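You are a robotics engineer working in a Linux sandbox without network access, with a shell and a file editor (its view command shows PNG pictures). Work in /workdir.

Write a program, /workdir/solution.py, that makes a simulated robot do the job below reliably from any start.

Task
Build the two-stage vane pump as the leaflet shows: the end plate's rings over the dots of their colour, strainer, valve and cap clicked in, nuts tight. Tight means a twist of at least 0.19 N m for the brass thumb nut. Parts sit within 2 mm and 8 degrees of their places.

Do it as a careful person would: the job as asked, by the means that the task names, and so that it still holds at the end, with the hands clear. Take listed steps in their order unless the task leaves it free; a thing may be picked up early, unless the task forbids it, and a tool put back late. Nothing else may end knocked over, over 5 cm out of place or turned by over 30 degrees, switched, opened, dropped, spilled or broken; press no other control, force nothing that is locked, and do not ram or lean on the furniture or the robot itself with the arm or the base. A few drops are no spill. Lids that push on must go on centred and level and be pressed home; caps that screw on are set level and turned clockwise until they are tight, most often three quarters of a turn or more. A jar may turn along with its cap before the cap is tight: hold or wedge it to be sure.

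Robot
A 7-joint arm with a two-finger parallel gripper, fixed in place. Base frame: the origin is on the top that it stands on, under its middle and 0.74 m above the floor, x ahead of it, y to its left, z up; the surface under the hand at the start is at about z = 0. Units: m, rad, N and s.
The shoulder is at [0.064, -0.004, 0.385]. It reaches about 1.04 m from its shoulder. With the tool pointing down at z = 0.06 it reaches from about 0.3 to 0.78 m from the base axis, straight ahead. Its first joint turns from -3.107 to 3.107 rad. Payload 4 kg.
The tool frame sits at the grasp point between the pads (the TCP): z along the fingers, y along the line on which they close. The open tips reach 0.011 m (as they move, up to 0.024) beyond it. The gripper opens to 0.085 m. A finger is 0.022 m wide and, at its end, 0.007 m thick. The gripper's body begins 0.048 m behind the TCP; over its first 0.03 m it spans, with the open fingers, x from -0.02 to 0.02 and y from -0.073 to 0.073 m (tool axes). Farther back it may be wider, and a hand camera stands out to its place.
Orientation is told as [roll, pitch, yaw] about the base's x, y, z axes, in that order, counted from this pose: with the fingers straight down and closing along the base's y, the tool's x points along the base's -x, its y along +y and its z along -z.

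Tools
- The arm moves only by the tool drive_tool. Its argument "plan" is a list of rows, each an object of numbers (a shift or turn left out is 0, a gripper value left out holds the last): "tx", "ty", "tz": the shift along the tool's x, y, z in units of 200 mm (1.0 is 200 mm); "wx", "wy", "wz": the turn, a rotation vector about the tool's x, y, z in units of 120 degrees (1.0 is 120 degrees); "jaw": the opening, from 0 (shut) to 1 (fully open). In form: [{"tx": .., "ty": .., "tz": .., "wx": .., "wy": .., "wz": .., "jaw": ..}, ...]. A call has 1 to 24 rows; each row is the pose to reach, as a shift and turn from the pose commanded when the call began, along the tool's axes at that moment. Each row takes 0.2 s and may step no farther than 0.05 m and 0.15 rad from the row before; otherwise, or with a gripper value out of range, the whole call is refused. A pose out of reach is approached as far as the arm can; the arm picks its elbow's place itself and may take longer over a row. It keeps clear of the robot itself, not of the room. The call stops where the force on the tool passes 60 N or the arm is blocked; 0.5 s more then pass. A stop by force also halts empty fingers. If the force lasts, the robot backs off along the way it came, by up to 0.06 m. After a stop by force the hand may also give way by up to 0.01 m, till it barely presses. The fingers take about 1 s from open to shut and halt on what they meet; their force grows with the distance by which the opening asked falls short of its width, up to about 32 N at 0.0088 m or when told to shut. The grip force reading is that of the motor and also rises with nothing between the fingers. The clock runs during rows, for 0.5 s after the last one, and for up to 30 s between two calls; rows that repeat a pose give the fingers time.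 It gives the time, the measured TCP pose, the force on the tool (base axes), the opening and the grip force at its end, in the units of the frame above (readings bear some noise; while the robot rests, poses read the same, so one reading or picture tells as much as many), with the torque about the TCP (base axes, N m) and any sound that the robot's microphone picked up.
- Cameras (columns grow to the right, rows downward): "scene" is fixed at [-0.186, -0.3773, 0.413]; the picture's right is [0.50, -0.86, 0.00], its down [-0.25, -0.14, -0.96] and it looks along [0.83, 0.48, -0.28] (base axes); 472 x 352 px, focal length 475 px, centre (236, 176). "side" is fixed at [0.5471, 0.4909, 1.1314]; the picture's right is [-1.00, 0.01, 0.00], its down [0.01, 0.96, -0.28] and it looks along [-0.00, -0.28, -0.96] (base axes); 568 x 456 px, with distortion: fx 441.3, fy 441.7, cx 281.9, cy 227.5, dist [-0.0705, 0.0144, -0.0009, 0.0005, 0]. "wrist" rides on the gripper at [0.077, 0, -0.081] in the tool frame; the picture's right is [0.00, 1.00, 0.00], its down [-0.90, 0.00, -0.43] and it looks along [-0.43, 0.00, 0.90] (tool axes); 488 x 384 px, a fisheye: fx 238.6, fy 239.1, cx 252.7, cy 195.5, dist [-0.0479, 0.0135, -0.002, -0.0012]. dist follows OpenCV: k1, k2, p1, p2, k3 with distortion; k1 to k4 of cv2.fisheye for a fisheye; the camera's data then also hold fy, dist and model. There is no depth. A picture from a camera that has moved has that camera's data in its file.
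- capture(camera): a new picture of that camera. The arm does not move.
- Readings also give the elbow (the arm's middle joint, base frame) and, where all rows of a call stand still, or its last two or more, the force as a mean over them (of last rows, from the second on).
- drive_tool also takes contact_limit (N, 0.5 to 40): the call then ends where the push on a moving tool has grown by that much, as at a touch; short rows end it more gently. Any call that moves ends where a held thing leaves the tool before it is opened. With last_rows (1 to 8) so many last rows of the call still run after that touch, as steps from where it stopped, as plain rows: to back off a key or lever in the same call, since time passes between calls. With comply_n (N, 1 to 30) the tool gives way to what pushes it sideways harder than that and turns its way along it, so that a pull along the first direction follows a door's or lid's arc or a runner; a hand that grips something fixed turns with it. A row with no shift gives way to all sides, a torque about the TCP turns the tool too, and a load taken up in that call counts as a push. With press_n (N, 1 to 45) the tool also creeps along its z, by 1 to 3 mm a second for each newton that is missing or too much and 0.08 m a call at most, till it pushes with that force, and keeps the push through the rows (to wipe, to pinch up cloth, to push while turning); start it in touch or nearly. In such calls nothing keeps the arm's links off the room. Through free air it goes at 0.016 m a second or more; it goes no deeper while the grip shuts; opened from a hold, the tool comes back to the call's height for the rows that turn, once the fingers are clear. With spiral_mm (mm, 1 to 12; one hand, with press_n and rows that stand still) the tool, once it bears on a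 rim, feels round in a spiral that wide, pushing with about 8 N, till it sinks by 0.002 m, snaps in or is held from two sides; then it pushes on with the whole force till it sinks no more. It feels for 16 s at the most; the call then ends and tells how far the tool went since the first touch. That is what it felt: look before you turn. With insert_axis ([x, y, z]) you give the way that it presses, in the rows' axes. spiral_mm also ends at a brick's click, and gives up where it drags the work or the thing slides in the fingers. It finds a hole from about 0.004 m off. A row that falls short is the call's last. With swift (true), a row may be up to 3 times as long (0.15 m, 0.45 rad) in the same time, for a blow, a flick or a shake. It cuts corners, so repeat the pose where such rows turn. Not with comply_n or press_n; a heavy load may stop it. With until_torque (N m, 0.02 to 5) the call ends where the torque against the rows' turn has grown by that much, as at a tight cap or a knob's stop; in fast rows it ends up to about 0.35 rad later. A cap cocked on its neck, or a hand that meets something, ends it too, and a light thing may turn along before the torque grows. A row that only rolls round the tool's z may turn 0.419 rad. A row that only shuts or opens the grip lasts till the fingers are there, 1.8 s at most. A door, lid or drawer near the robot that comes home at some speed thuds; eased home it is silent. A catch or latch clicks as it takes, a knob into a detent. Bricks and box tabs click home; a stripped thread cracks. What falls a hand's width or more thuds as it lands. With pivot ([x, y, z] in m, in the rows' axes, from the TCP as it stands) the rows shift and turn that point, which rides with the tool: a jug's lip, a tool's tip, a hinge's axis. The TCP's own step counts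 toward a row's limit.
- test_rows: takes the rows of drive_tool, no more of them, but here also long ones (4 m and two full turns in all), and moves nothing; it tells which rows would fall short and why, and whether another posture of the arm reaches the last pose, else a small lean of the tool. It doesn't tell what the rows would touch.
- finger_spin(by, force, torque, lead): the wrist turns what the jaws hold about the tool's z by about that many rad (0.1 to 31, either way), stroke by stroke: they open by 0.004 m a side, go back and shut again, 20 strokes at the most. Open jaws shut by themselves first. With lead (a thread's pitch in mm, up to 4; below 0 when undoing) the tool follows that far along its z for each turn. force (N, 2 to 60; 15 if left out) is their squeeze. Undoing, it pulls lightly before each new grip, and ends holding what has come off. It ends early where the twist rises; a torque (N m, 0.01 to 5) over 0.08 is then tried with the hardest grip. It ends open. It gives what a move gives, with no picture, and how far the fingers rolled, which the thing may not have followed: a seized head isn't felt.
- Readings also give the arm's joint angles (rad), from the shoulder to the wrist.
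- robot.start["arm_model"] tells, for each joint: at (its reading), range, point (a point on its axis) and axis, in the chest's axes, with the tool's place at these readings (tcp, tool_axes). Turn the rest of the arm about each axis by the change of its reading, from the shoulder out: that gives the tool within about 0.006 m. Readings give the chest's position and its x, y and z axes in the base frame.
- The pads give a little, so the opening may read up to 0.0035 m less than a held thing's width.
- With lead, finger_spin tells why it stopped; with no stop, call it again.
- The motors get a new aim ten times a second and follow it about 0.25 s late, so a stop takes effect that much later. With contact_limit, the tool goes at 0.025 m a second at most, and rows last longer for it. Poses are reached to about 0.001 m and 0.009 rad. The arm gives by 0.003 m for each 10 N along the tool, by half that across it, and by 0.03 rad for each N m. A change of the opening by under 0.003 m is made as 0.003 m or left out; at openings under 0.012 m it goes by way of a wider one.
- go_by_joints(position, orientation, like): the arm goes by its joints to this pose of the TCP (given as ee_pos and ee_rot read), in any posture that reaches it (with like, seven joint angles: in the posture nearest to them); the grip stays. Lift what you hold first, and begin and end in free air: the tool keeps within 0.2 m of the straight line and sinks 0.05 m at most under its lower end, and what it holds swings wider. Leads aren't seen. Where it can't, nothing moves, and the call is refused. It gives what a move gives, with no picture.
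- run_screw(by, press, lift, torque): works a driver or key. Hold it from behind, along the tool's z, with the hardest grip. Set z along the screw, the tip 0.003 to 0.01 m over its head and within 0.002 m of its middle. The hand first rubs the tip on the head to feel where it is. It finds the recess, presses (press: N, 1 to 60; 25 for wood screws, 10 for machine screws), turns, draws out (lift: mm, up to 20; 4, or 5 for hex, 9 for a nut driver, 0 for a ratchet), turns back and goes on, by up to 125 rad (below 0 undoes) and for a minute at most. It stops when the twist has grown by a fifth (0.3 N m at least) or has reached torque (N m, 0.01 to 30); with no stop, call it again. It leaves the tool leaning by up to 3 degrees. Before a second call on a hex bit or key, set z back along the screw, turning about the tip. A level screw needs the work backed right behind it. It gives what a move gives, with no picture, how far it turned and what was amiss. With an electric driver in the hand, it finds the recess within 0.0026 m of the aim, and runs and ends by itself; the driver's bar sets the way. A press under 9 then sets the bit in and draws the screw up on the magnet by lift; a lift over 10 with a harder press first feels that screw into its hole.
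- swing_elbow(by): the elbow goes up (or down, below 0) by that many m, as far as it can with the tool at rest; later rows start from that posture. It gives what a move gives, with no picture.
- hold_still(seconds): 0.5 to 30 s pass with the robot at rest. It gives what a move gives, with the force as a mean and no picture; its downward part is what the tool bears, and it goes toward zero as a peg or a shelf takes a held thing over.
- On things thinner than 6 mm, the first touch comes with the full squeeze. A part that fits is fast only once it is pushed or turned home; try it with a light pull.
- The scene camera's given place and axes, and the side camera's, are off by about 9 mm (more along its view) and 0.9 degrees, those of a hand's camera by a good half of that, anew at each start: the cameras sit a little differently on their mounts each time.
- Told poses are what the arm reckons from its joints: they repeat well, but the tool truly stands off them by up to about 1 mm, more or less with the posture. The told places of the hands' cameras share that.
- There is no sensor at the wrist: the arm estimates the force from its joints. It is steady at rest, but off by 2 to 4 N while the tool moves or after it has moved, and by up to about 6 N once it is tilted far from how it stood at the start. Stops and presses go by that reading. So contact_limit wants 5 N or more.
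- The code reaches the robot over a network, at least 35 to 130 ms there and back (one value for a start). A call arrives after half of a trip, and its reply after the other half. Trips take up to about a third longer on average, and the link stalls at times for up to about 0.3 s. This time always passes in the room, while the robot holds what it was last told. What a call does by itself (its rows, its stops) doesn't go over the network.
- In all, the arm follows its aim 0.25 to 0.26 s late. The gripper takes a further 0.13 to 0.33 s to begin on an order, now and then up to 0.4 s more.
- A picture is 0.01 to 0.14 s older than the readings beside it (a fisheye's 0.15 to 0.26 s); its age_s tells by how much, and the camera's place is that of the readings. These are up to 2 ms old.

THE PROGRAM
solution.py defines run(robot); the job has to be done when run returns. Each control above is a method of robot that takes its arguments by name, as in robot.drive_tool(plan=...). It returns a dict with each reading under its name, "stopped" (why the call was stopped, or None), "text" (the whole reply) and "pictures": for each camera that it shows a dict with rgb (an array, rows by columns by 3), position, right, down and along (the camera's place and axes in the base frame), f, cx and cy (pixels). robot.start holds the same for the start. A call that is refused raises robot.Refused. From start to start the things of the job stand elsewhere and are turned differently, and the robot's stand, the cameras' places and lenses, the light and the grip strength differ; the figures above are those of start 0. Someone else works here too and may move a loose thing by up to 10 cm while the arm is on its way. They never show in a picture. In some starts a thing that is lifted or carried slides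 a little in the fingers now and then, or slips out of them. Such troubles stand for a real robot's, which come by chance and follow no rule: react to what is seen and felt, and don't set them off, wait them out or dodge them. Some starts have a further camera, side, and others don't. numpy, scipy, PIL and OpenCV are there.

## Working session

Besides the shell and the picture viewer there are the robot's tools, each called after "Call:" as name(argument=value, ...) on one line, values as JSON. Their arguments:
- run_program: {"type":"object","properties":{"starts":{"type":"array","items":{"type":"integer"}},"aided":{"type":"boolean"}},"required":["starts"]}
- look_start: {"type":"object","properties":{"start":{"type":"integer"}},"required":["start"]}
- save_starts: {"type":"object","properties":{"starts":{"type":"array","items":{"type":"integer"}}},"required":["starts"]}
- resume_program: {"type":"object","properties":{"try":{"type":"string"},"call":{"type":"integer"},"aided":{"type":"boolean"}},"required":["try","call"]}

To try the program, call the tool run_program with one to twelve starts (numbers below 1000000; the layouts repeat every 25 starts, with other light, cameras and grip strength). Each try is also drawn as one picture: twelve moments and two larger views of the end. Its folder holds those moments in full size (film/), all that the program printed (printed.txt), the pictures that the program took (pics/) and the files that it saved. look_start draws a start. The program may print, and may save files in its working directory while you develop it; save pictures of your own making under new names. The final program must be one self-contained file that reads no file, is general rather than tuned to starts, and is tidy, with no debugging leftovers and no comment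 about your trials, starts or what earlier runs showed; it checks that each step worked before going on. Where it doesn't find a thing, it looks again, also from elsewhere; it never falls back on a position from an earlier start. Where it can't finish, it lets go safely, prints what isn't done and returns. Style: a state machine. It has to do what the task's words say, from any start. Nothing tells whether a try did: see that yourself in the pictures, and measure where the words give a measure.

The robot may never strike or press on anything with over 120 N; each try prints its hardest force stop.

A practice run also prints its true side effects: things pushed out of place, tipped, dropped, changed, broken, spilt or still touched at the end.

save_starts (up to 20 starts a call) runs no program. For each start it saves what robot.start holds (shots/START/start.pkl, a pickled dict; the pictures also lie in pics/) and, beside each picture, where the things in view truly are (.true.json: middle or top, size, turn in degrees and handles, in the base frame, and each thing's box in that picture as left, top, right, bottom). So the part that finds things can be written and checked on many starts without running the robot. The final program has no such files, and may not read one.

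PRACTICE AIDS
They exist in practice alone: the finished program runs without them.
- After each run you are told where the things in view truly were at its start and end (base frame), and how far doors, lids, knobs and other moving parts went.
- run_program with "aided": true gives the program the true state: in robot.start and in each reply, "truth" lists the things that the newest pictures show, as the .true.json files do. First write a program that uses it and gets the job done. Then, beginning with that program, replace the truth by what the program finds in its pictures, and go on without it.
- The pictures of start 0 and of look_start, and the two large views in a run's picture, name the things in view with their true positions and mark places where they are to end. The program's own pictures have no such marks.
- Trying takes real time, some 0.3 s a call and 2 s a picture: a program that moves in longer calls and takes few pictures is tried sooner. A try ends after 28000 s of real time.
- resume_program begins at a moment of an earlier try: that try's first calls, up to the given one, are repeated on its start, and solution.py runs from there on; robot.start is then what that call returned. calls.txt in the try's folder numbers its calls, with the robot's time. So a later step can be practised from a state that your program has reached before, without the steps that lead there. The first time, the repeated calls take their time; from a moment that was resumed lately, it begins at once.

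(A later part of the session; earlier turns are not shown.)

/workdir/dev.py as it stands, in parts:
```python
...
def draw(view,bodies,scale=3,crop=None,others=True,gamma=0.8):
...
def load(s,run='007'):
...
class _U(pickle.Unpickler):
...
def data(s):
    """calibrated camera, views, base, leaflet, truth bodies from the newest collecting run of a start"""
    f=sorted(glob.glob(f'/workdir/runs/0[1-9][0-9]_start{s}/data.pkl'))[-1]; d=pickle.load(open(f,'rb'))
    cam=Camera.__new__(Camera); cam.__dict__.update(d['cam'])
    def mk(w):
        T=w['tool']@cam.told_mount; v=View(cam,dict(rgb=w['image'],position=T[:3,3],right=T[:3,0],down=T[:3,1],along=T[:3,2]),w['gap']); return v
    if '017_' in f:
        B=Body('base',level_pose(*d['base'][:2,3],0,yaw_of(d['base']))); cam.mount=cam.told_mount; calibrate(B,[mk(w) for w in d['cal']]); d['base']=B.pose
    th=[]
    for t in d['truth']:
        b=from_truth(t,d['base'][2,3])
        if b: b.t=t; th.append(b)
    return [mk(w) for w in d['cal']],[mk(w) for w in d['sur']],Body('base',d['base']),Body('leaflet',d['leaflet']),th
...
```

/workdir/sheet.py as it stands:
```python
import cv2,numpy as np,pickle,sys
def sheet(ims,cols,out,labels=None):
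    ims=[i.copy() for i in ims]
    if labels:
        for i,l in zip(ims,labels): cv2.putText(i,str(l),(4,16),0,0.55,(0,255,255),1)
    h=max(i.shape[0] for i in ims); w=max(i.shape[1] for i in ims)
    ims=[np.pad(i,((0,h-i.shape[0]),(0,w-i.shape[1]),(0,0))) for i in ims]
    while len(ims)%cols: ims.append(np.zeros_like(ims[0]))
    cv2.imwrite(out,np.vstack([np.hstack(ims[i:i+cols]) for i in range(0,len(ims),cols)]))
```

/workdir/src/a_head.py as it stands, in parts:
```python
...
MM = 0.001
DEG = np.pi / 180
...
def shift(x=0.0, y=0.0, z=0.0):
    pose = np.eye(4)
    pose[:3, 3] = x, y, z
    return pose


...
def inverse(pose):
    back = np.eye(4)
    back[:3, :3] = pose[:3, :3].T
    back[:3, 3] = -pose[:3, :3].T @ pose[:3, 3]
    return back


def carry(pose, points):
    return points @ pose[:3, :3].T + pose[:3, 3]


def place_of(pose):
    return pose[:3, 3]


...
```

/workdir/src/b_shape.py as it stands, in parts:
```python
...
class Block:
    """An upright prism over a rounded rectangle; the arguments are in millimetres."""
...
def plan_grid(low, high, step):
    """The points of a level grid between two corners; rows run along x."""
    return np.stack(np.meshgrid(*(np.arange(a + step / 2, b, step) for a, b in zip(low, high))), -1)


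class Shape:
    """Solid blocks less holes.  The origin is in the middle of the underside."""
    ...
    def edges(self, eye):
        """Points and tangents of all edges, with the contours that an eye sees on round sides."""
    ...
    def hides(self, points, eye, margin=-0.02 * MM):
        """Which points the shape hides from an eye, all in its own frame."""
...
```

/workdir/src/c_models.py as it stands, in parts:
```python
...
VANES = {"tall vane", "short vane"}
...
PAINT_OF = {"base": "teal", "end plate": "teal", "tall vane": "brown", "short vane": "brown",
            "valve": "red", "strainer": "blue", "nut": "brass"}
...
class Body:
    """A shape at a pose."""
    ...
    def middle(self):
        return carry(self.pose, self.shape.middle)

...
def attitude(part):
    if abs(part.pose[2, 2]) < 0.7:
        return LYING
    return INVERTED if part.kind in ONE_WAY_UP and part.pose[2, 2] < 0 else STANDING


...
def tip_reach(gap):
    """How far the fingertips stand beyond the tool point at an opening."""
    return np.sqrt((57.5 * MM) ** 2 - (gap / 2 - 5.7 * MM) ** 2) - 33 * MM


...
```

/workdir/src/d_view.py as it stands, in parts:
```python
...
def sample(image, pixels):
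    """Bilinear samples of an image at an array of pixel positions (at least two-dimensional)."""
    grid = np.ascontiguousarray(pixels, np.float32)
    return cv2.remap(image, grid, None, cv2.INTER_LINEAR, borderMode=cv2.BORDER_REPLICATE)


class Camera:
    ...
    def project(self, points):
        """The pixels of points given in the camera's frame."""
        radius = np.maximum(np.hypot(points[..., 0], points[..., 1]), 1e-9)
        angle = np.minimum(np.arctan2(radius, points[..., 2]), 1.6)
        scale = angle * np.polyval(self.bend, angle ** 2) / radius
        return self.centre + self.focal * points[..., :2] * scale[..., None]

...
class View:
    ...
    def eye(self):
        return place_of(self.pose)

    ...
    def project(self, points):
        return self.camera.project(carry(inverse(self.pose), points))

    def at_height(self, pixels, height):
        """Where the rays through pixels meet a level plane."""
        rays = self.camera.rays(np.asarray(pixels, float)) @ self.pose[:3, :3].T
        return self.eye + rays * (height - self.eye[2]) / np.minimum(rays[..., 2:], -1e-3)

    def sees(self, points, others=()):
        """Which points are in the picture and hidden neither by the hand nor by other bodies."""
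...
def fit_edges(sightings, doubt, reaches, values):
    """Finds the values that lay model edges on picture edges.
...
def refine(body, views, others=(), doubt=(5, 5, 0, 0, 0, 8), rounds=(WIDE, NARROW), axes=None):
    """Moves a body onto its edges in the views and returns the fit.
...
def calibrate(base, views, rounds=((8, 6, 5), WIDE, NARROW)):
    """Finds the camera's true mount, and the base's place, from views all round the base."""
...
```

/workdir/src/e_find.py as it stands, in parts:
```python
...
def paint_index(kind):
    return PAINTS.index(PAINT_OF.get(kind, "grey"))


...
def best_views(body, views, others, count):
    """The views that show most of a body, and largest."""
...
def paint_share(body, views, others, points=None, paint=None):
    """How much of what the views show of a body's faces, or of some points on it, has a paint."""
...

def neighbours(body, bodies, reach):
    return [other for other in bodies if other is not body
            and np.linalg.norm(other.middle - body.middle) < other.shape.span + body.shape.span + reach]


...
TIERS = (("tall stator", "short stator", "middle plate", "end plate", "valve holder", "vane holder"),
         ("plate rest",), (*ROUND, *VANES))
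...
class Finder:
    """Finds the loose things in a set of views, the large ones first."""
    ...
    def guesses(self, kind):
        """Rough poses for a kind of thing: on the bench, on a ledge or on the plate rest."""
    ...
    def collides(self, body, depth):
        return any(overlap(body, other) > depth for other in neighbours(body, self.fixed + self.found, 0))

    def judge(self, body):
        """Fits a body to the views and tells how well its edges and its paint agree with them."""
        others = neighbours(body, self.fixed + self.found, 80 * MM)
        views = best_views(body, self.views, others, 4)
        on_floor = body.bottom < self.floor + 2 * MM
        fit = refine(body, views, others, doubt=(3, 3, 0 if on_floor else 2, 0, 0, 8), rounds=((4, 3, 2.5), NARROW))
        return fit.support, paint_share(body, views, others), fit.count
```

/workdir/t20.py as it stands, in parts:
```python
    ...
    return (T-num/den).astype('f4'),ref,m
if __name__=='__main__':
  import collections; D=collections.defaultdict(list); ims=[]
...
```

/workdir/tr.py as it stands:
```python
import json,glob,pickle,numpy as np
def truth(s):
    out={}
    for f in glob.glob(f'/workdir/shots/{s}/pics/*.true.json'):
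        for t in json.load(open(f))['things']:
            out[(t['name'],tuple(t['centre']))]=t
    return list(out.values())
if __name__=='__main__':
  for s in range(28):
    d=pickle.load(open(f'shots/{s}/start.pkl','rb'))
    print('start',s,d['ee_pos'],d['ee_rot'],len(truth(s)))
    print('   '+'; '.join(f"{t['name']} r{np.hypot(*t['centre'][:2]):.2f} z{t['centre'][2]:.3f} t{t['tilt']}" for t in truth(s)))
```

Call:
run_program(starts=[1,2,4,8,11,12,14,16,18,20,23], aided=true)

```text
start 1: the program ran to its end; ended at 101 s after 58 calls; force stops 0; side effects: none; picture: runs/019_start1/film.png
truly, at the start (base frame, m): tall stator middle [0.64, 0.544, 0.015], turned 0.0 degrees; tall rotor middle [0.631, 0.126, 0.015], turned 123.0 degrees; tall vane middle [0.691, 0.379, 0.023], turned -152.0 degrees; middle plate middle [0.37, 0.07, 0.016], turned -141.0 degrees; short stator middle [0.851, 0.354, 0.009], turned 108.0 degrees; short rotor middle [0.511, 0.35, 0.009], turned -31.0 degrees; end plate middle [0.427, 0.001, 0.017], turned -141.0 degrees; steel spacer middle [0.427, 0.288, 0.008], turned -58.0 degrees; steel spacer middle [0.569, 0.145, 0.008], turned 97.0 degrees; inlet strainer middle [0.48, -0.118, 0.009], turned -126.0 degrees; exhaust valve middle [0.21, 0.004, 0.009], turned -160.0 degrees; shaft cap middle [0.541, 0.199, 0.017], turned -78.0 degrees; brass thumb nut middle [0.298, -0.094, 0.007], turned -60.0 degrees; brass thumb nut middle [0.266, -0.034, 0.007], turned -113.0 degrees; plate rest middle [0.398, 0.036, 0.006], turned -141.0 degrees; pump leaflet middle [0.733, 0.003, 0.133], turned -133.0 degrees
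truly, at the end (base frame, m): tall stator middle [0.64, 0.544, 0.015], turned 0.0 degrees; tall rotor middle [0.631, 0.126, 0.015], turned 123.0 degrees; tall vane middle [0.691, 0.379, 0.023], turned -152.0 degrees; middle plate middle [0.37, 0.07, 0.016], turned -141.0 degrees; short stator middle [0.851, 0.354, 0.009], turned 108.0 degrees; short rotor middle [0.511, 0.35, 0.009], turned -31.0 degrees; short vane middle [0.582, 0.07, 0.009], turned -165.0 degrees; end plate middle [0.427, 0.001, 0.017], turned -141.0 degrees; steel spacer middle [0.427, 0.288, 0.008], turned -58.0 degrees; steel spacer middle [0.569, 0.145, 0.008], turned 97.0 degrees; inlet strainer middle [0.48, -0.118, 0.009], turned -126.0 degrees; exhaust valve middle [0.21, 0.004, 0.009], turned -160.0 degrees; shaft cap middle [0.541, 0.199, 0.017], turned -78.0 degrees; brass thumb nut middle [0.298, -0.094, 0.007], turned -60.0 degrees; brass thumb nut middle [0.266, -0.034, 0.007], turned -113.0 degrees; yellow vial middle [0.214, -0.168, 0.037], turned -135.0 degrees

start 2: the program ran to its end; ended at 91 s after 56 calls; force stops 0; side effects: none; picture: runs/019_start2/film.png
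truly, at the start (base frame, m): tall stator middle [0.482, 0.46, 0.015], turned -129.0 degrees; tall rotor middle [0.383, 0.15, 0.015], turned 18.0 degrees; tall vane middle [0.561, 0.334, 0.023], turned -127.0 degrees; middle plate middle [0.359, -0.017, 0.016], turned -145.0 degrees; short stator middle [0.677, 0.4, 0.009], turned -132.0 degrees; short rotor middle [0.683, 0.089, 0.009], turned -27.0 degrees; short vane middle [0.52, 0.049, 0.009], turned 117.0 degrees; end plate middle [0.411, -0.091, 0.017], turned -145.0 degrees; steel spacer middle [0.267, 0.196, 0.008], turned -75.0 degrees; steel spacer middle [0.54, 0.076, 0.008], turned 7.0 degrees; inlet strainer middle [0.47, 0.328, 0.009], turned -62.0 degrees; exhaust valve middle [0.484, -0.032, 0.009], turned -33.0 degrees; shaft cap middle [0.421, 0.053, 0.014], turned 135.0 degrees; brass thumb nut middle [0.358, -0.222, 0.007], turned -150.0 degrees; brass thumb nut middle [0.249, -0.119, 0.007], turned -2.0 degrees; vane holder middle [0.534, 0.298, 0.007], turned -127.0 degrees
truly, at the end (base frame, m): tall stator middle [0.482, 0.46, 0.015], turned -129.0 degrees; tall rotor middle [0.383, 0.15, 0.015], turned 18.0 degrees; tall vane middle [0.543, 0.31, 0.023], turned -127.0 degrees; middle plate middle [0.359, -0.017, 0.016], turned -145.0 degrees; short stator middle [0.677, 0.4, 0.009], turned -132.0 degrees; short rotor middle [0.683, 0.089, 0.009], turned -27.0 degrees; short vane middle [0.52, 0.049, 0.009], turned 117.0 degrees; short vane middle [0.657, 0.24, 0.009], turned -106.0 degrees; end plate middle [0.411, -0.091, 0.017], turned -145.0 degrees; steel spacer middle [0.267, 0.196, 0.008], turned -75.0 degrees; steel spacer middle [0.54, 0.076, 0.008], turned 7.0 degrees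; inlet strainer middle [0.47, 0.328, 0.009], turned -62.0 degrees; exhaust valve middle [0.484, -0.032, 0.009], turned -33.0 degrees; shaft cap middle [0.421, 0.053, 0.014], turned 135.0 degrees; brass thumb nut middle [0.358, -0.222, 0.007], turned -150.0 degrees; brass thumb nut middle [0.249, -0.119, 0.007], turned -2.0 degrees

start 4: the program ran to its end; ended at 94 s after 56 calls; force stops 0; side effects: none; picture: runs/019_start4/film.png
truly, at the start (base frame, m): tall stator middle [0.632, 0.171, 0.015], turned -40.0 degrees; tall rotor middle [0.545, 0.399, 0.015], turned 42.0 degrees; middle plate middle [0.357, -0.031, 0.016], turned -157.0 degrees; short stator middle [0.722, 0.499, 0.009], turned -72.0 degrees; short rotor middle [0.749, 0.171, 0.009], turned -80.0 degrees; end plate middle [0.392, -0.114, 0.017], turned -157.0 degrees; steel spacer middle [0.444, 0.199, 0.008], turned -83.0 degrees; steel spacer middle [0.509, 0.005, 0.008], turned 72.0 degrees; inlet strainer middle [0.391, 0.161, 0.009], turned -11.0 degrees; exhaust valve middle [0.565, 0.07, 0.009], turned 84.0 degrees; shaft cap middle [0.427, 0.076, 0.017], turned 26.0 degrees; brass thumb nut middle [0.46, 0.013, 0.007], turned 56.0 degrees; brass thumb nut middle [0.293, -0.167, 0.007], turned 78.0 degrees; valve holder middle [0.311, 0.057, 0.006], turned -135.0 degrees
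truly, at the end (base frame, m): tall stator middle [0.632, 0.171, 0.015], turned -40.0 degrees; tall rotor middle [0.545, 0.399, 0.015], turned 42.0 degrees; tall vane middle [0.614, 0.345, 0.023], turned -131.0 degrees; middle plate middle [0.357, -0.031, 0.016], turned -157.0 degrees; short stator middle [0.722, 0.499, 0.009], turned -72.0 degrees; short rotor middle [0.749, 0.171, 0.009], turned -80.0 degrees; short vane middle [0.38, 0.123, 0.009], turned -105.0 degrees; short vane middle [0.681, 0.271, 0.009], turned 43.0 degrees; end plate middle [0.392, -0.114, 0.017], turned -157.0 degrees; steel spacer middle [0.444, 0.199, 0.008], turned -83.0 degrees; steel spacer middle [0.509, 0.005, 0.008], turned 72.0 degrees; inlet strainer middle [0.391, 0.161, 0.009], turned -11.0 degrees; exhaust valve middle [0.565, 0.07, 0.009], turned 84.0 degrees; shaft cap middle [0.427, 0.076, 0.017], turned 26.0 degrees; brass thumb nut middle [0.46, 0.013, 0.007], turned 56.0 degrees; brass thumb nut middle [0.293, -0.167, 0.007], turned 78.0 degrees

start 8: the program ran to its end; ended at 92 s after 57 calls; force stops 0; side effects: none; picture: runs/019_start8/film.png
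truly, at the start (base frame, m): tall stator middle [0.718, 0.224, 0.015], turned -178.0 degrees; tall rotor middle [0.452, 0.213, 0.015], turned 51.0 degrees; tall vane middle [0.542, 0.455, 0.023], turned -137.0 degrees; tall vane middle [0.52, 0.434, 0.023], turned -137.0 degrees; middle plate middle [0.455, 0.029, 0.016], turned -141.0 degrees; short stator middle [0.793, 0.349, 0.009], turned 70.0 degrees; short rotor middle [0.906, 0.269, 0.009], turned -115.0 degrees; end plate middle [0.512, -0.042, 0.017], turned -141.0 degrees; steel spacer middle [0.355, -0.018, 0.008], turned -22.0 degrees; steel spacer middle [0.274, -0.042, 0.008], turned 167.0 degrees; inlet strainer middle [0.532, -0.158, 0.009], turned 47.0 degrees; exhaust valve middle [0.506, 0.293, 0.009], turned -121.0 degrees; shaft cap middle [0.602, 0.07, 0.009], turned 33.0 degrees; brass thumb nut middle [0.345, 0.168, 0.007], turned -97.0 degrees; brass thumb nut middle [0.382, -0.168, 0.007], turned -113.0 degrees; plate rest middle [0.483, -0.006, 0.006], turned -141.0 degrees
truly, at the end (base frame, m): tall stator middle [0.718, 0.224, 0.015], turned -178.0 degrees; tall rotor middle [0.452, 0.213, 0.015], turned 51.0 degrees; tall vane middle [0.542, 0.455, 0.023], turned -137.0 degrees; tall vane middle [0.52, 0.434, 0.023], turned -137.0 degrees; middle plate middle [0.455, 0.029, 0.016], turned -141.0 degrees; short stator middle [0.793, 0.349, 0.009], turned 70.0 degrees; short rotor middle [0.906, 0.269, 0.009], turned -115.0 degrees; end plate middle [0.512, -0.042, 0.017], turned -141.0 degrees; steel spacer middle [0.355, -0.018, 0.008], turned -22.0 degrees; steel spacer middle [0.274, -0.042, 0.008], turned 167.0 degrees; inlet strainer middle [0.532, -0.158, 0.009], turned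 47.0 degrees; exhaust valve middle [0.506, 0.293, 0.009], turned -121.0 degrees; shaft cap middle [0.602, 0.07, 0.009], turned 33.0 degrees; brass thumb nut middle [0.345, 0.168, 0.007], turned -97.0 degrees; brass thumb nut middle [0.382, -0.168, 0.007], turned -113.0 degrees; yellow vial middle [0.284, -0.168, 0.037], turned -135.0 degrees

start 11: the program ran to its end; ended at 87 s after 57 calls; force stops 0; side effects: none; picture: runs/019_start11/film.png
truly, at the start (base frame, m): tall stator middle [0.736, 0.28, 0.015], turned -93.0 degrees; tall rotor middle [0.645, 0.127, 0.015], turned -173.0 degrees; tall vane middle [0.679, 0.406, 0.023], turned -152.0 degrees; tall vane middle [0.652, 0.392, 0.023], turned -152.0 degrees; middle plate middle [0.448, 0.065, 0.016], turned -156.0 degrees; short stator middle [0.749, 0.497, 0.009], turned 56.0 degrees; short rotor middle [0.807, 0.412, 0.009], turned -73.0 degrees; short vane middle [0.544, 0.116, 0.009], turned -50.0 degrees; end plate middle [0.485, -0.017, 0.017], turned -156.0 degrees; steel spacer middle [0.418, 0.309, 0.008], turned -121.0 degrees; steel spacer middle [0.32, -0.018, 0.008], turned 71.0 degrees; inlet strainer middle [0.691, 0.196, 0.009], turned -152.0 degrees; exhaust valve middle [0.488, 0.286, 0.009], turned -134.0 degrees; shaft cap middle [0.231, 0.09, 0.009], turned -63.0 degrees; brass thumb nut middle [0.458, 0.201, 0.007], turned -21.0 degrees; brass thumb nut middle [0.384, -0.107, 0.007], turned -27.0 degrees
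truly, at the end (base frame, m): tall stator middle [0.736, 0.28, 0.015], turned -93.0 degrees; tall rotor middle [0.645, 0.127, 0.015], turned -173.0 degrees; tall vane middle [0.679, 0.406, 0.023], turned -152.0 degrees; tall vane middle [0.652, 0.392, 0.023], turned -152.0 degrees; middle plate middle [0.448, 0.065, 0.016], turned -156.0 degrees; short stator middle [0.749, 0.497, 0.009], turned 56.0 degrees; short rotor middle [0.807, 0.412, 0.009], turned -73.0 degrees; short vane middle [0.544, 0.116, 0.009], turned -50.0 degrees; short vane middle [0.517, 0.336, 0.009], turned 42.0 degrees; end plate middle [0.485, -0.017, 0.017], turned -156.0 degrees; steel spacer middle [0.418, 0.309, 0.008], turned -121.0 degrees; steel spacer middle [0.32, -0.018, 0.008], turned 71.0 degrees; inlet strainer middle [0.691, 0.196, 0.009], turned -152.0 degrees; exhaust valve middle [0.488, 0.286, 0.009], turned -134.0 degrees; shaft cap middle [0.231, 0.09, 0.009], turned -63.0 degrees; brass thumb nut middle [0.458, 0.201, 0.007], turned -21.0 degrees

start 12: the program ran to its end; ended at 91 s after 57 calls; force stops 0; side effects: none; picture: runs/019_start12/film.png
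truly, at the start (base frame, m): tall stator middle [0.688, 0.171, 0.015], turned -107.0 degrees; tall rotor middle [0.72, 0.469, 0.015], turned 172.0 degrees; middle plate middle [0.442, 0.041, 0.016], turned -130.0 degrees; short stator middle [0.847, 0.277, 0.009], turned 77.0 degrees; short rotor middle [0.64, 0.421, 0.009], turned -157.0 degrees; short vane middle [0.447, 0.197, 0.009], turned -164.0 degrees; short vane middle [0.555, 0.085, 0.009], turned -89.0 degrees; end plate middle [0.511, -0.017, 0.017], turned -130.0 degrees; steel spacer middle [0.387, -0.082, 0.008], turned -84.0 degrees; steel spacer middle [0.352, 0.315, 0.008], turned 179.0 degrees; inlet strainer middle [0.6, 0.371, 0.009], turned 33.0 degrees; exhaust valve middle [0.627, 0.303, 0.009], turned -15.0 degrees; shaft cap middle [0.516, 0.438, 0.009], turned 82.0 degrees; brass thumb nut middle [0.502, -0.162, 0.007], turned 179.0 degrees; brass thumb nut middle [0.287, 0.032, 0.007], turned -75.0 degrees; valve holder middle [0.382, 0.127, 0.006], turned -135.0 degrees
truly, at the end (base frame, m): tall stator middle [0.688, 0.171, 0.015], turned -107.0 degrees; tall rotor middle [0.72, 0.469, 0.015], turned 172.0 degrees; middle plate middle [0.442, 0.041, 0.016], turned -130.0 degrees; short stator middle [0.847, 0.277, 0.009], turned 77.0 degrees; short rotor middle [0.64, 0.421, 0.009], turned -157.0 degrees; short vane middle [0.447, 0.197, 0.009], turned -164.0 degrees; short vane middle [0.555, 0.085, 0.009], turned -89.0 degrees; end plate middle [0.511, -0.017, 0.017], turned -130.0 degrees; steel spacer middle [0.387, -0.082, 0.008], turned -84.0 degrees; steel spacer middle [0.352, 0.315, 0.008], turned 179.0 degrees; inlet strainer middle [0.6, 0.371, 0.009], turned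 33.0 degrees; exhaust valve middle [0.627, 0.303, 0.009], turned -15.0 degrees; shaft cap middle [0.516, 0.438, 0.009], turned 82.0 degrees; brass thumb nut middle [0.502, -0.162, 0.007], turned 179.0 degrees; brass thumb nut middle [0.287, 0.032, 0.007], turned -75.0 degrees; yellow vial middle [0.284, -0.168, 0.037], turned -135.0 degrees

start 14: the program ran to its end; ended at 97 s after 58 calls; force stops 0; side effects: none; picture: runs/019_start14/film.png
truly, at the start (base frame, m): tall stator middle [0.696, 0.283, 0.015], turned -36.0 degrees; tall rotor middle [0.343, 0.262, 0.015], turned 124.0 degrees; tall vane middle [0.552, 0.353, 0.023], turned -117.0 degrees; tall vane middle [0.538, 0.326, 0.023], turned -117.0 degrees; middle plate middle [0.425, 0.023, 0.016], turned -156.0 degrees; short stator middle [0.507, 0.468, 0.009], turned 19.0 degrees; short rotor middle [0.801, 0.434, 0.009], turned 115.0 degrees; short vane middle [0.635, 0.224, 0.009], turned 145.0 degrees; short vane middle [0.631, 0.126, 0.009], turned 60.0 degrees; end plate middle [0.461, -0.059, 0.017], turned -156.0 degrees; steel spacer middle [0.339, 0.157, 0.008], turned 12.0 degrees; steel spacer middle [0.3, 0.311, 0.008], turned 75.0 degrees; inlet strainer middle [0.352, -0.11, 0.009], turned -93.0 degrees; exhaust valve middle [0.618, 0.06, 0.009], turned -93.0 degrees; shaft cap middle [0.435, 0.175, 0.013], turned 42.0 degrees; brass thumb nut middle [0.698, 0.162, 0.007], turned -152.0 degrees
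truly, at the end (base frame, m): tall stator middle [0.696, 0.283, 0.015], turned -36.0 degrees; tall rotor middle [0.343, 0.262, 0.015], turned 124.0 degrees; tall vane middle [0.552, 0.353, 0.023], turned -117.0 degrees; tall vane middle [0.538, 0.326, 0.023], turned -117.0 degrees; middle plate middle [0.425, 0.023, 0.016], turned -156.0 degrees; short stator middle [0.507, 0.468, 0.009], turned 19.0 degrees; short rotor middle [0.801, 0.434, 0.009], turned 115.0 degrees; short vane middle [0.635, 0.224, 0.009], turned 145.0 degrees; short vane middle [0.631, 0.126, 0.009], turned 60.0 degrees; end plate middle [0.461, -0.059, 0.017], turned -156.0 degrees; steel spacer middle [0.339, 0.157, 0.008], turned 12.0 degrees; steel spacer middle [0.3, 0.311, 0.008], turned 75.0 degrees; inlet strainer middle [0.352, -0.11, 0.009], turned -93.0 degrees; exhaust valve middle [0.618, 0.06, 0.009], turned -93.0 degrees; shaft cap middle [0.435, 0.175, 0.013], turned 42.0 degrees; brass thumb nut middle [0.698, 0.162, 0.007], turned -152.0 degrees

start 16: the program ran to its end; ended at 90 s after 58 calls; force stops 0; side effects: none; picture: runs/019_start16/film.png
truly, at the start (base frame, m): tall stator middle [0.661, 0.154, 0.015], turned 41.0 degrees; tall rotor middle [0.413, 0.246, 0.015], turned -91.0 degrees; tall vane middle [0.667, 0.411, 0.023], turned -140.0 degrees; tall vane middle [0.644, 0.392, 0.023], turned -140.0 degrees; middle plate middle [0.399, 0.021, 0.016], turned -129.0 degrees; short stator middle [0.902, 0.177, 0.009], turned -45.0 degrees; short rotor middle [0.729, 0.379, 0.009], turned 113.0 degrees; short vane middle [0.67, 0.342, 0.009], turned -116.0 degrees; short vane middle [0.675, 0.087, 0.009], turned 146.0 degrees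; end plate middle [0.469, -0.036, 0.017], turned -129.0 degrees; steel spacer middle [0.305, -0.063, 0.008], turned -120.0 degrees; steel spacer middle [0.463, 0.1, 0.008], turned 75.0 degrees; inlet strainer middle [0.483, 0.227, 0.009], turned 105.0 degrees; exhaust valve middle [0.595, 0.009, 0.009], turned -10.0 degrees; shaft cap middle [0.545, 0.271, 0.011], turned -131.0 degrees; brass thumb nut middle [0.274, 0.199, 0.007], turned -120.0 degrees
truly, at the end (base frame, m): tall stator middle [0.661, 0.154, 0.015], turned 41.0 degrees; tall rotor middle [0.413, 0.246, 0.015], turned -91.0 degrees; tall vane middle [0.667, 0.411, 0.023], turned -140.0 degrees; tall vane middle [0.644, 0.392, 0.023], turned -140.0 degrees; middle plate middle [0.399, 0.021, 0.016], turned -129.0 degrees; short stator middle [0.902, 0.177, 0.009], turned -45.0 degrees; short rotor middle [0.729, 0.379, 0.009], turned 113.0 degrees; short vane middle [0.67, 0.342, 0.009], turned -116.0 degrees; short vane middle [0.675, 0.087, 0.009], turned 146.0 degrees; end plate middle [0.469, -0.036, 0.017], turned -129.0 degrees; steel spacer middle [0.305, -0.063, 0.008], turned -120.0 degrees; steel spacer middle [0.463, 0.1, 0.008], turned 75.0 degrees; inlet strainer middle [0.483, 0.227, 0.009], turned 105.0 degrees; exhaust valve middle [0.595, 0.009, 0.009], turned -10.0 degrees; shaft cap middle [0.545, 0.271, 0.011], turned -131.0 degrees; brass thumb nut middle [0.274, 0.199, 0.007], turned -120.0 degrees

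start 18: the program ran to its end; ended at 100 s after 56 calls; force stops 0; side effects: none; picture: runs/019_start18/film.png
truly, at the start (base frame, m): tall stator middle [0.588, 0.464, 0.015], turned -46.0 degrees; tall rotor middle [0.893, 0.154, 0.015], turned 22.0 degrees; tall vane middle [0.472, 0.363, 0.023], turned -130.0 degrees; tall vane middle [0.452, 0.34, 0.023], turned -130.0 degrees; middle plate middle [0.35, -0.012, 0.016], turned -127.0 degrees; short stator middle [0.738, 0.277, 0.009], turned -123.0 degrees; short rotor middle [0.711, 0.445, 0.009], turned 158.0 degrees; short vane middle [0.713, 0.087, 0.009], turned 7.0 degrees; short vane middle [0.373, 0.158, 0.009], turned 166.0 degrees; end plate middle [0.423, -0.066, 0.017], turned -127.0 degrees; steel spacer middle [0.243, 0.085, 0.008], turned -167.0 degrees; steel spacer middle [0.249, -0.084, 0.008], turned 82.0 degrees; inlet strainer middle [0.559, 0.034, 0.009], turned -135.0 degrees; exhaust valve middle [0.393, -0.185, 0.009], turned 79.0 degrees; shaft cap middle [0.381, 0.225, 0.009], turned -113.0 degrees; brass thumb nut middle [0.461, -0.141, 0.007], turned -7.0 degrees
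truly, at the end (base frame, m): tall stator middle [0.588, 0.464, 0.015], turned -46.0 degrees; tall rotor middle [0.893, 0.154, 0.015], turned 22.0 degrees; tall vane middle [0.472, 0.363, 0.023], turned -130.0 degrees; tall vane middle [0.452, 0.34, 0.023], turned -130.0 degrees; middle plate middle [0.35, -0.012, 0.016], turned -127.0 degrees; short stator middle [0.738, 0.277, 0.009], turned -123.0 degrees; short rotor middle [0.711, 0.445, 0.009], turned 158.0 degrees; short vane middle [0.713, 0.087, 0.009], turned 7.0 degrees; short vane middle [0.373, 0.158, 0.009], turned 166.0 degrees; end plate middle [0.423, -0.066, 0.017], turned -127.0 degrees; steel spacer middle [0.243, 0.085, 0.008], turned -167.0 degrees; steel spacer middle [0.249, -0.084, 0.008], turned 82.0 degrees; inlet strainer middle [0.559, 0.034, 0.009], turned -135.0 degrees; exhaust valve middle [0.393, -0.185, 0.009], turned 79.0 degrees; shaft cap middle [0.381, 0.225, 0.009], turned -113.0 degrees; brass thumb nut middle [0.461, -0.141, 0.007], turned -7.0 degrees

start 20: the program ran to its end; ended at 97 s after 58 calls; force stops 0; side effects: none; picture: runs/019_start20/film.png
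truly, at the start (base frame, m): tall stator middle [0.812, 0.322, 0.015], turned -106.0 degrees; tall rotor middle [0.663, 0.12, 0.015], turned 141.0 degrees; tall vane middle [0.595, 0.444, 0.023], turned -149.0 degrees; tall vane middle [0.569, 0.428, 0.023], turned -149.0 degrees; middle plate middle [0.369, 0.062, 0.016], turned -140.0 degrees; short stator middle [0.657, 0.312, 0.009], turned 126.0 degrees; short rotor middle [0.718, 0.455, 0.009], turned -176.0 degrees; short vane middle [0.575, 0.091, 0.009], turned 68.0 degrees; short vane middle [0.385, 0.234, 0.009], turned -155.0 degrees; end plate middle [0.427, -0.007, 0.017], turned -140.0 degrees; steel spacer middle [0.213, 0.153, 0.008], turned -35.0 degrees; steel spacer middle [0.212, 0.211, 0.008], turned -7.0 degrees; inlet strainer middle [0.421, 0.314, 0.009], turned -71.0 degrees; exhaust valve middle [0.303, -0.099, 0.009], turned 64.0 degrees; shaft cap middle [0.488, 0.304, 0.013], turned -136.0 degrees; brass thumb nut middle [0.496, -0.15, 0.007], turned 47.0 degrees
truly, at the end (base frame, m): tall stator middle [0.812, 0.322, 0.015], turned -106.0 degrees; tall rotor middle [0.663, 0.12, 0.015], turned 141.0 degrees; tall vane middle [0.595, 0.444, 0.023], turned -149.0 degrees; tall vane middle [0.569, 0.428, 0.023], turned -149.0 degrees; middle plate middle [0.369, 0.062, 0.016], turned -140.0 degrees; short stator middle [0.657, 0.312, 0.009], turned 126.0 degrees; short rotor middle [0.718, 0.455, 0.009], turned -176.0 degrees; short vane middle [0.575, 0.091, 0.009], turned 68.0 degrees; short vane middle [0.385, 0.234, 0.009], turned -155.0 degrees; end plate middle [0.427, -0.007, 0.017], turned -140.0 degrees; steel spacer middle [0.213, 0.153, 0.008], turned -35.0 degrees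; steel spacer middle [0.212, 0.211, 0.008], turned -7.0 degrees; inlet strainer middle [0.421, 0.314, 0.009], turned -71.0 degrees; exhaust valve middle [0.303, -0.099, 0.009], turned 64.0 degrees; shaft cap middle [0.488, 0.304, 0.013], turned -136.0 degrees; brass thumb nut middle [0.496, -0.15, 0.007], turned 47.0 degrees

start 23: the program ran to its end; ended at 97 s after 57 calls; force stops 0; side effects: none; picture: runs/019_start23/film.png
truly, at the start (base frame, m): tall stator middle [0.891, -0.249, 0.015], turned 24.0 degrees; tall rotor middle [0.74, -0.3, 0.015], turned -50.0 degrees; tall vane middle [0.76, -0.203, 0.023], turned 170.0 degrees; tall vane middle [0.73, -0.198, 0.023], turned 170.0 degrees; middle plate middle [0.324, -0.262, 0.016], turned 170.0 degrees; short stator middle [0.793, -0.526, 0.009], turned -59.0 degrees; short rotor middle [0.586, -0.076, 0.009], turned 51.0 degrees; short vane middle [0.438, -0.223, 0.009], turned 122.0 degrees; end plate middle [0.309, -0.351, 0.017], turned 170.0 degrees; steel spacer middle [0.201, -0.257, 0.008], turned 108.0 degrees; steel spacer middle [0.263, -0.111, 0.008], turned -74.0 degrees; inlet strainer middle [0.718, -0.097, 0.009], turned 128.0 degrees; exhaust valve middle [0.453, -0.369, 0.009], turned -128.0 degrees; shaft cap middle [0.551, -0.154, 0.009], turned -151.0 degrees; brass thumb nut middle [0.544, -0.334, 0.007], turned 138.0 degrees; brass thumb nut middle [0.243, -0.175, 0.007], turned 91.0 degrees
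truly, at the end (base frame, m): tall stator middle [0.891, -0.249, 0.015], turned 24.0 degrees; tall rotor middle [0.74, -0.3, 0.015], turned -50.0 degrees; tall vane middle [0.76, -0.203, 0.023], turned 170.0 degrees; tall vane middle [0.73, -0.198, 0.023], turned 170.0 degrees; middle plate middle [0.324, -0.262, 0.016], turned 170.0 degrees; short stator middle [0.793, -0.526, 0.009], turned -59.0 degrees; short rotor middle [0.586, -0.076, 0.009], turned 51.0 degrees; short vane middle [0.438, -0.223, 0.009], turned 122.0 degrees; end plate middle [0.309, -0.351, 0.017], turned 170.0 degrees; steel spacer middle [0.201, -0.257, 0.008], turned 108.0 degrees; steel spacer middle [0.263, -0.111, 0.008], turned -74.0 degrees; inlet strainer middle [0.718, -0.097, 0.009], turned 128.0 degrees; exhaust valve middle [0.453, -0.369, 0.009], turned -128.0 degrees; shaft cap middle [0.551, -0.154, 0.009], turned -151.0 degrees; brass thumb nut middle [0.544, -0.334, 0.007], turned 138.0 degrees; brass thumb nut middle [0.243, -0.175, 0.007], turned 91.0 degrees
```

```bash
cd /workdir && cat > t29.py <<'E'
from dev import *
TIPS=Shape(Block(22,7,0,30,0,46.15),Block(22,7,0,30,0,-46.15),step=1.2)
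def fingers(views):
    S=[]
    for v in views:
        pose=shift(z=tip_reach(v.gap)-30*MM); eye=carry(inverse(pose),place_of(v.camera.mount)); P,t=TIPS.edges(eye); k=~TIPS.hides(P,eye)&(P[:,2]>0.004)
        S.append((v,P[k],t[k],lambda x,p=pose,c=v.camera: inverse(c.mount)@shift(*x)@p))
    f=fit_edges(S,[3*MM]*3,(6,5,4,3,2,2),np.zeros(3)); return f.values/MM,f.support
if __name__=='__main__':
  R={}
  for s in map(int,sys.argv[2:]):
    cal,sur,B,L,th=data(s)
    for name,vs in (('5',cal[3:]),('8',cal),('18',cal+sur),('15',cal[3:]+sur)):
        f=calibrate(B,vs); o=[]
        for b in th:
            if b.kind in ('tall stator','middle plate','short stator','end plate'):
                c=Body(b.kind,b.pose); V=best_views(c,sur,[],4); g=refine(c,V,[B],doubt=(3,3,3,0,0,5)); o.append([g.support,(c.middle[2]-b.t['centre'][2])/MM])
        fg,fs=fingers(cal[3:]+sur[2:6]); R[s,name]=np.r_[fg,fs,B.pose[2,3]/MM,np.mean(o,0),f.support,f.values[:6]/np.repeat([MM,DEG],3)]
  pickle.dump(R,open(sys.argv[1],'wb'))
E
(timeout 550 python3 t29.py v/r0.pkl 0 3 5 6 9 10 13 1 2 &  timeout 550 python3 t29.py v/r1.pkl 4 8 11 12 14 16 18 20 23; wait); python3 - <<'E'
import pickle,numpy as np
np.set_printoptions(precision=2,suppress=True,linewidth=200)
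R={**pickle.load(open('/workdir/v/r0.pkl','rb')),**pickle.load(open('/workdir/v/r1.pkl','rb'))}
print('finger xyz, sup, base z, part sup, part dz, cal sup, mount')
for n in ('5','8','18','15'):
    A=np.array([v for (s,k),v in R.items() if k==n]); print(n,'mean',A.mean(0)); print('   sd ',A.std(0))
E
```

```text
finger xyz, sup, base z, part sup, part dz, cal sup, mount
5 mean [ 0.43  0.09 -2.09  0.51 -0.1   0.66  0.92  0.74 -0.29  1.83 -2.    0.18  0.02  0.07]
   sd  [0.96 0.5  0.51 0.09 0.62 0.11 0.96 0.02 2.95 2.36 4.56 0.35 0.3  0.6 ]
8 mean [ 0.48  0.08 -1.71  0.58 -0.25  0.64  0.66  0.75 -0.38  0.07 -1.81 -0.21  0.03  0.02]
   sd  [0.55 0.49 0.61 0.06 0.51 0.11 1.06 0.03 3.06 2.34 4.58 0.34 0.33 0.63]
18 mean [ 0.19  0.14 -0.84  0.58 -0.53  0.75 -0.17  0.73 -0.35  0.21 -1.02 -0.14  0.03 -0.  ]
   sd  [0.68 0.44 0.59 0.07 0.48 0.03 0.53 0.02 2.53 2.26 4.52 0.33 0.21 0.36]
15 mean [ 0.05  0.18 -0.97  0.56 -0.48  0.76 -0.14  0.72 -0.28  1.   -1.08  0.06  0.01 -0.01]
   sd  [0.81 0.49 0.64 0.08 0.53 0.03 0.59 0.02 2.55 2.26 4.46 0.33 0.21 0.36]
```

```bash
cd /workdir && python3 - <<'E'
p='/workdir/dev.py'; s=open(p).read()
a=s.index("    if '017_' in f:"); b=s.index("    th=[]\n    for t in d['truth']:")
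s=s[:a]+'''    if not d.get('recal'):
        B=Body('base',d['base']); calibrate(B,[mk(w) for w in d['cal']+d['sur']]); d['base']=B.pose; d['cam']=cam.__dict__; d['recal']=True
        L=Body('leaflet',d['leaflet']); refine(L,[mk(w) for w in d['sur']],[B],doubt=(5,5,0,0,0,2)); d['leaflet']=L.pose; pickle.dump(d,open(f,'wb'))
'''+s[b:]
s+='''
SETS=[0,1,2,3,4,5,6,8,9,10,11,12,13,14,16,18,20,23]
'''
open(p,'w').write(s)
p='/workdir/src/e_find.py'; s=open(p).read()
a=s.index('def neighbours(')
s=s[:a]+'''def likeness(body, views, others):
    """How well a body's silhouette covers the patch of its paint in the views, from 0 to 1."""
    hits = total = 1e-3
    for view in views:
        distance = np.linalg.norm(view.eye - body.middle)
        reach = 1.15 * view.camera.focal * (body.shape.span + 8 * MM) / distance
        pixels = view.project(body.middle) + plan_grid(-reach, reach, reach[0] / 18).reshape(-1, 2)
        behind = view.at_height(pixels, -1 * MM)
        ways = (behind - view.eye) / np.linalg.norm(behind - view.eye, axis=1, keepdims=True)
        inside, rim, near = (body.hides(behind, view.eye, margin * MM) for margin in (-0.5, 1.5, 7))
        near[near] = view.sees(view.eye + distance * ways[near], others)
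        backed = near.copy()
        backed[near] = ~view.sees(behind[near], others)
        paints = sample(view.paints, pixels[None])[0]
        strange, own = paints[:, 0], paints[:, paint_index(body.kind)]
        if body.kind in PAINT_OF:
            hit, spill = np.where(backed, own, (own + strange) / 2), np.where(backed, own, strange)
        else:
            hit, spill = np.where(backed, 0.6 * own, own), np.where(backed, 0, strange)
        hits += hit[near & inside].sum()
        total += np.sum(near & inside) + spill[near & ~rim].sum()
    return hits / (total + 10)


'''+s[a:]
s=s.replace("return fit.support, paint_share(body, views, others), fit.count","return fit.support, likeness(body, views, others), fit.count")
open(p,'w').write(s)
E
cat > t26.py <<'E'
from dev import *
R=[]
for s in map(int,sys.argv[2:]):
  cal,sur,B,L,th=data(s)
  F=Finder(cal[3:]+sur,B,[B,L,Body('robot stand',np.eye(4))])
  for tier in TIERS:
    acc=[]
    for kind in tier:
      g=F.guesses(kind); out=[]
      g=[(sc,b) for sc,b in g if not F.collides(b,4*MM)][:14]
      for i,(sc,b) in enumerate(g):
        sup,ps,n=F.judge(b); d=min([np.linalg.norm(b.middle-np.array(t.t['centre'])) for t in th if t.kind==kind] or [9])
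        out.append((sup*ps,b)); R.append(dict(s=s,kind=kind,rank=i,sc=sc,sup=sup,ps=ps,n=n,d=d,pose=b.pose,att=attitude(b),bot=b.bottom,col=F.collides(b,2*MM)))
      out.sort(key=lambda o:-o[0]); acc+=[o[1] for o in out[:1]]
    F.found+=acc
pickle.dump(R,open(sys.argv[1],'wb'))
E
cat > t30.py <<'E'
from dev import *
R=pickle.load(open('v/r0.pkl','rb'))+pickle.load(open('v/r1.pkl','rb'))
for kind in [k for t in TIERS for k in sorted(t)]:
    o=[]
    for s in sorted({r['s'] for r in R}):
        c=[r for r in R if r['s']==s and r['kind']==kind and not r['col']]; c.sort(key=lambda r:-r['sup']*r['ps']); keep=[]
        for r in c:
            if all(np.linalg.norm(Body(kind,r['pose']).middle-Body(kind,k['pose']).middle)>0.012 for k in keep): keep.append(r)
        n=2 if kind in VANES|{'nut','spacer'} else 1
        o.append(','.join(f"{100*r['sup']*r['ps']:.0f}{'' if r['att']=='standing' else r['att'][0]}{'*' if r['d']<0.003 else '+' if r['d']<0.012 else '?' if r['d']>8 else ''}{'#%d'%r['rank'] if r['rank']>5 and i<n else ''}" for i,r in enumerate(keep[:n+1])))
    print('%-12s'%kind,' '.join(o))
E
export OMP_NUM_THREADS=1 OPENBLAS_NUM_THREADS=1; time (timeout 570 python3 t26.py v/r0.pkl 0 1 2 3 4 &  timeout 570 python3 t26.py v/r1.pkl 5 6 13 16 20; wait); python3 t30.py
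```

```text
end plate    63*,27i 59*,26i 60*,28i 57*,26i 55*,25 66*,30i 65*,31i 62*,29i 65*,26i 56*,28i
middle plate 71*,53 70*,51 68*,52 66*,56 65*,52 71*,50 73*,55 70*,58 67*,53 66*,51
short stator 57*,33 65*,33 63*,33 59*,41 60*,34 67*,36 70*,36 65*,38 62*,33 62*,32
tall stator  57*,27 58*,27 49*,27 58*,35l 63*,30l 58*,26 52*,32 73*,34 65*,27l 47*,29l
valve holder 76?,41? 69*,42 71*,39 68?,42? 62*,34 70*,42 68?,41? 74?,42? 72?,43? 68?,41?
vane holder  16?,14? 8,7 16,9 60?,9? 8,7 9,7 11?,10?  10?,8? 7?,6?
plate rest   11?,10? 11,10 11,10 13?,9? 10,10 24?,21? 11?,11? 27?,18? 11?,11? 10?,10?
cap          61*,30 41*,22i 51l*,23 67*,26 48*,25 23i#8,21l 36*,16i 54l*,26 60*,24i 45l*,28
nut          65*,61*,20 63*,61*,12i 60*,51*,10 58*,57,20 65*,59*,10 59*,59*,16 66,47*,14 67,64*,16 67*,64,20 63*,52,18
short rotor  66*,36 71*,37 74*,53 71*,33 63*,32 73*#6,32 69*,40 70*#13,29 72*,35 63*,25
short vane   66*,57*,6 62*,61*,6 68*#11,63*,4 60*,59*,22 60*,58*,7l 63*,58*,7l 66*,55*,6l 66*,64*,10 65*,55*,8l 57*,54*,6
spacer       50*,36*,24l 58*,45*,19l 57*#7,54*,18l 52*,36*,18l 59*,56*,18l 54*,51*,22l 58*,55*,19l 56*,51*,23l 62*,58*,20l 46*,45*,28l
strainer     45l*,39i 58l*,23l 54l*,24l 54l*,24l 49l*,21l 45l*,37i 60l+,43i 30l+,19 59l*,46i 53l*,21l
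tall rotor   64*,33 69*,30 60*,23 56*,32 61*,28 72*,43 61*,33l 68*,33 65*,26l 61*,23l
tall vane    35#12,11l#8,10+ 10+,9+,6l 8+,8+,4 54*,50*,43 38,10+,8l 35,9+,8+ 31#6,9+,9+ 9+,8+,8l 43,13l#6,11+ 39,9+,7+
valve        59l*,39i 52l*,42i 56l*,39i 57i,46l* 51l*,36i 67l*,36i 55l*,20i 52i,51l* 51l*,47i 55i,47l*
real	4m35.082s
user	8m58.471s
sys	0m2.142s
```

```bash
cd /workdir && cat > t31.py <<'E'
from dev import *
R=pickle.load(open('v/r0.pkl','rb'))+pickle.load(open('v/r1.pkl','rb')); ims=[]
for s,kind in ((3,'valve'),(20,'valve'),(13,'strainer'),(5,'cap')):
    cal,sur,B,L,th=data(s); t=[b for b in th if b.kind==kind][0]; print(t.t)
    c=sorted([r for r in R if r['s']==s and r['kind']==kind and r['d']<0.02],key=lambda r:r['d']); print([(r['att'],round(r['d']*1e3,1),round(r['sup'],2),round(r['ps'],2),round(r['sc'],2)) for r in c])
    b=Body(kind,c[0]['pose']) if c else t
    V=best_views(b,cal[3:]+sur,[B],4)
    for v in V[:3]: ims+=[draw(v,[b],6,18)]
    for v in V[:3]:
        far=Body(kind,b.pose); e=v.edge_points; v.edge_points=lambda *a:(np.array([[0,0,.3]]),None); ims+=[draw(v,[b],6,18)]; v.edge_points=e
sheet(ims,6,'v/a.png')
E
timeout 300 python3 t31.py
```

```text
{'name': 'exhaust valve', 'centre': [-0.167, -0.412, 0.009], 'size': [0.017, 0.017, 0.022], 'yaw': 98.0, 'tilt': 90, 'foot_top_z': [0.0, 0.017]}
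[('lying', np.float64(1.2), np.float64(0.69), np.float64(0.66), np.float32(0.85)), ('inverted', np.float64(3.0), np.float64(0.5), np.float64(0.61), np.float32(0.75)), ('standing', np.float64(3.3), np.float64(0.4), np.float64(0.63), np.float32(0.73))]
{'name': 'exhaust valve', 'centre': [0.303, -0.099, 0.009], 'size': [0.017, 0.017, 0.022], 'yaw': 64.0, 'tilt': 90, 'foot_top_z': [0.0, 0.017]}
[('lying', np.float64(1.3), np.float64(0.67), np.float64(0.71), np.float32(0.78)), ('standing', np.float64(1.9), np.float64(0.43), np.float64(0.66), np.float32(0.59)), ('inverted', np.float64(3.2), np.float64(0.42), np.float64(0.68), np.float32(0.67))]
{'name': 'inlet strainer', 'centre': [0.347, 0.01, 0.009], 'size': [0.017, 0.017, 0.022], 'yaw': -51.0, 'tilt': 90, 'foot_top_z': [0.0, 0.017]}
[('inverted', np.float64(4.3), np.float64(0.44), np.float64(0.67), np.float32(0.68)), ('lying', np.float64(6.7), np.float64(0.5), np.float64(0.6), np.float32(0.58)), ('standing', np.float64(7.3), np.float64(0.44), np.float64(0.66), np.float32(0.56)), ('inverted', np.float64(7.5), np.float64(0.42), np.float64(0.71), np.float32(0.55)), ('lying', np.float64(8.8), np.float64(0.38), np.float64(0.56), np.float32(0.61)), ('standing', np.float64(15.3), np.float64(0.4), np.float64(0.47), np.float32(0.39))]
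{'name': 'shaft cap', 'centre': [0.46, 0.186, 0.01], 'size': [0.027, 0.027, 0.018], 'yaw': -80.0, 'tilt': 9, 'foot_top_z': [-0.001, 0.022]}
[('standing', np.float64(2.2), np.float64(0.53), np.float64(0.57), np.float32(0.68)), ('standing', np.float64(2.3), np.float64(0.58), np.float64(0.58), np.float32(0.46)), ('standing', np.float64(2.3), np.float64(0.58), np.float64(0.58), np.float32(0.46))]
```

View /workdir/v/a.png

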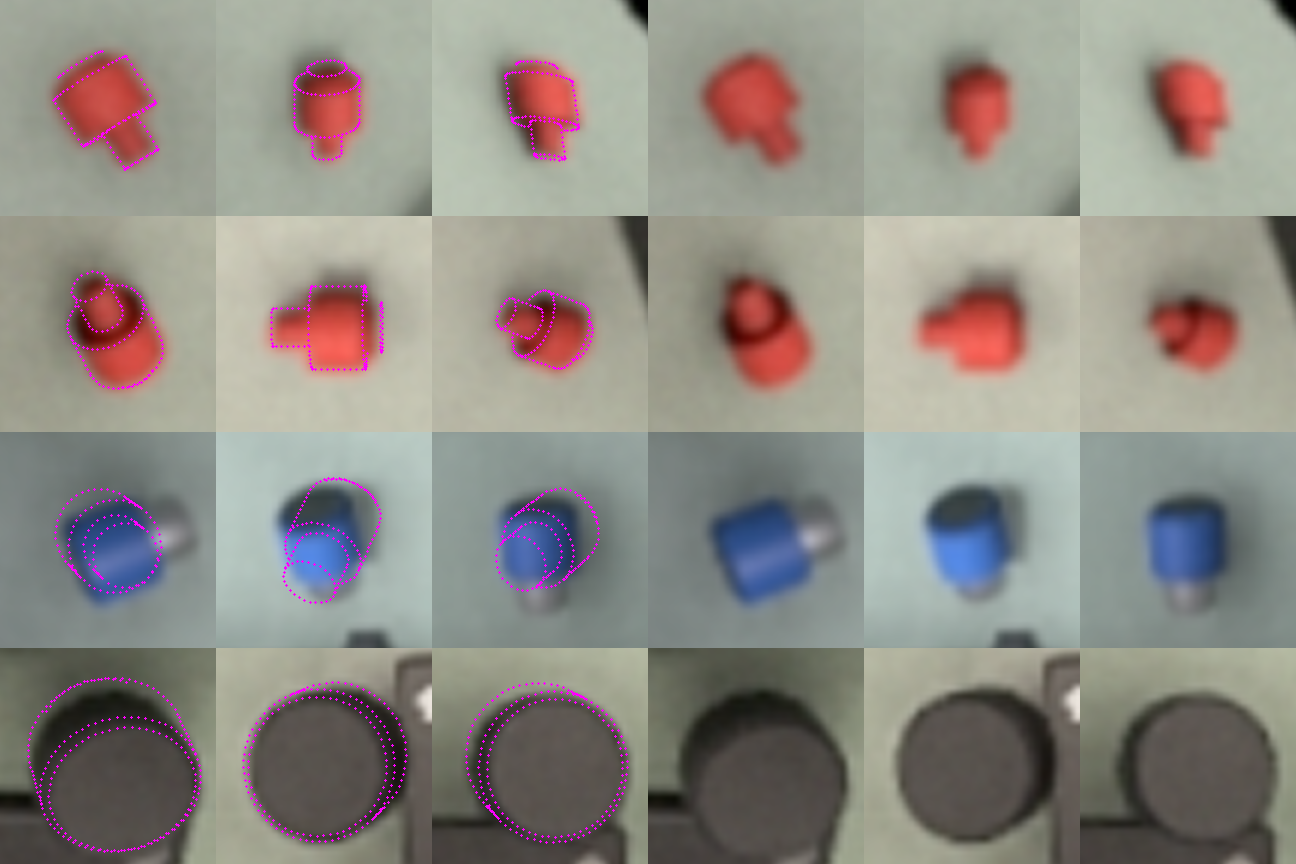

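```bash
cd /workdir && cat > t32.py <<'E'
from dev import *
R=pickle.load(open('v/r0.pkl','rb'))+pickle.load(open('v/r1.pkl','rb')); ims=[]
for s,kind in ((3,'valve'),(20,'valve'),(16,'strainer'),(3,'tall vane'),(2,'short rotor'),(20,'spacer')):
    cal,sur,B,L,th=data(s)
    c=sorted([r for r in R if r['s']==s and r['kind']==kind and r['d']>0.02 and not r['col']],key=lambda r:-r['sup']*r['ps'])[0]
    b=Body(kind,c['pose']); print(s,kind,c['att'],carry(inverse(B.pose),b.middle)/MM,c['sup'],c['ps'],c['n'],c['sc'])
    V=best_views(b,cal[3:]+sur,[B,L,Body('robot stand',np.eye(4))],4)
    ims+=([draw(v,[b],3,27) for v in V]+[np.zeros((9,9,3),'u1')]*4)[:4]
sheet(ims,8,'v/a.png')
E
timeout 300 python3 t32.py
```

```text
3 valve inverted [250.71 100.62  11.  ] 0.8148590469438336 0.6942912583994502 131 0.5609857
20 valve inverted [218.77 104.83  11.  ] 0.8233609127634436 0.6674960153105394 140 0.5162282
16 strainer inverted [158.35 104.68  11.  ] 0.7869681238757303 0.5883453784566355 126 0.4204077
3 tall vane standing [-58.34 147.32  14.5 ] 0.581843658703281 0.7360425794064325 433 0.3227762
2 short rotor standing [ 62.94 -85.67  21.16] 0.5966973934466253 0.8857513737395413 874 0.50593925
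20 spacer lying [-74.73 -71.02  15.51] 0.4692415029158285 0.5876339731112717 403 0.37198693
```

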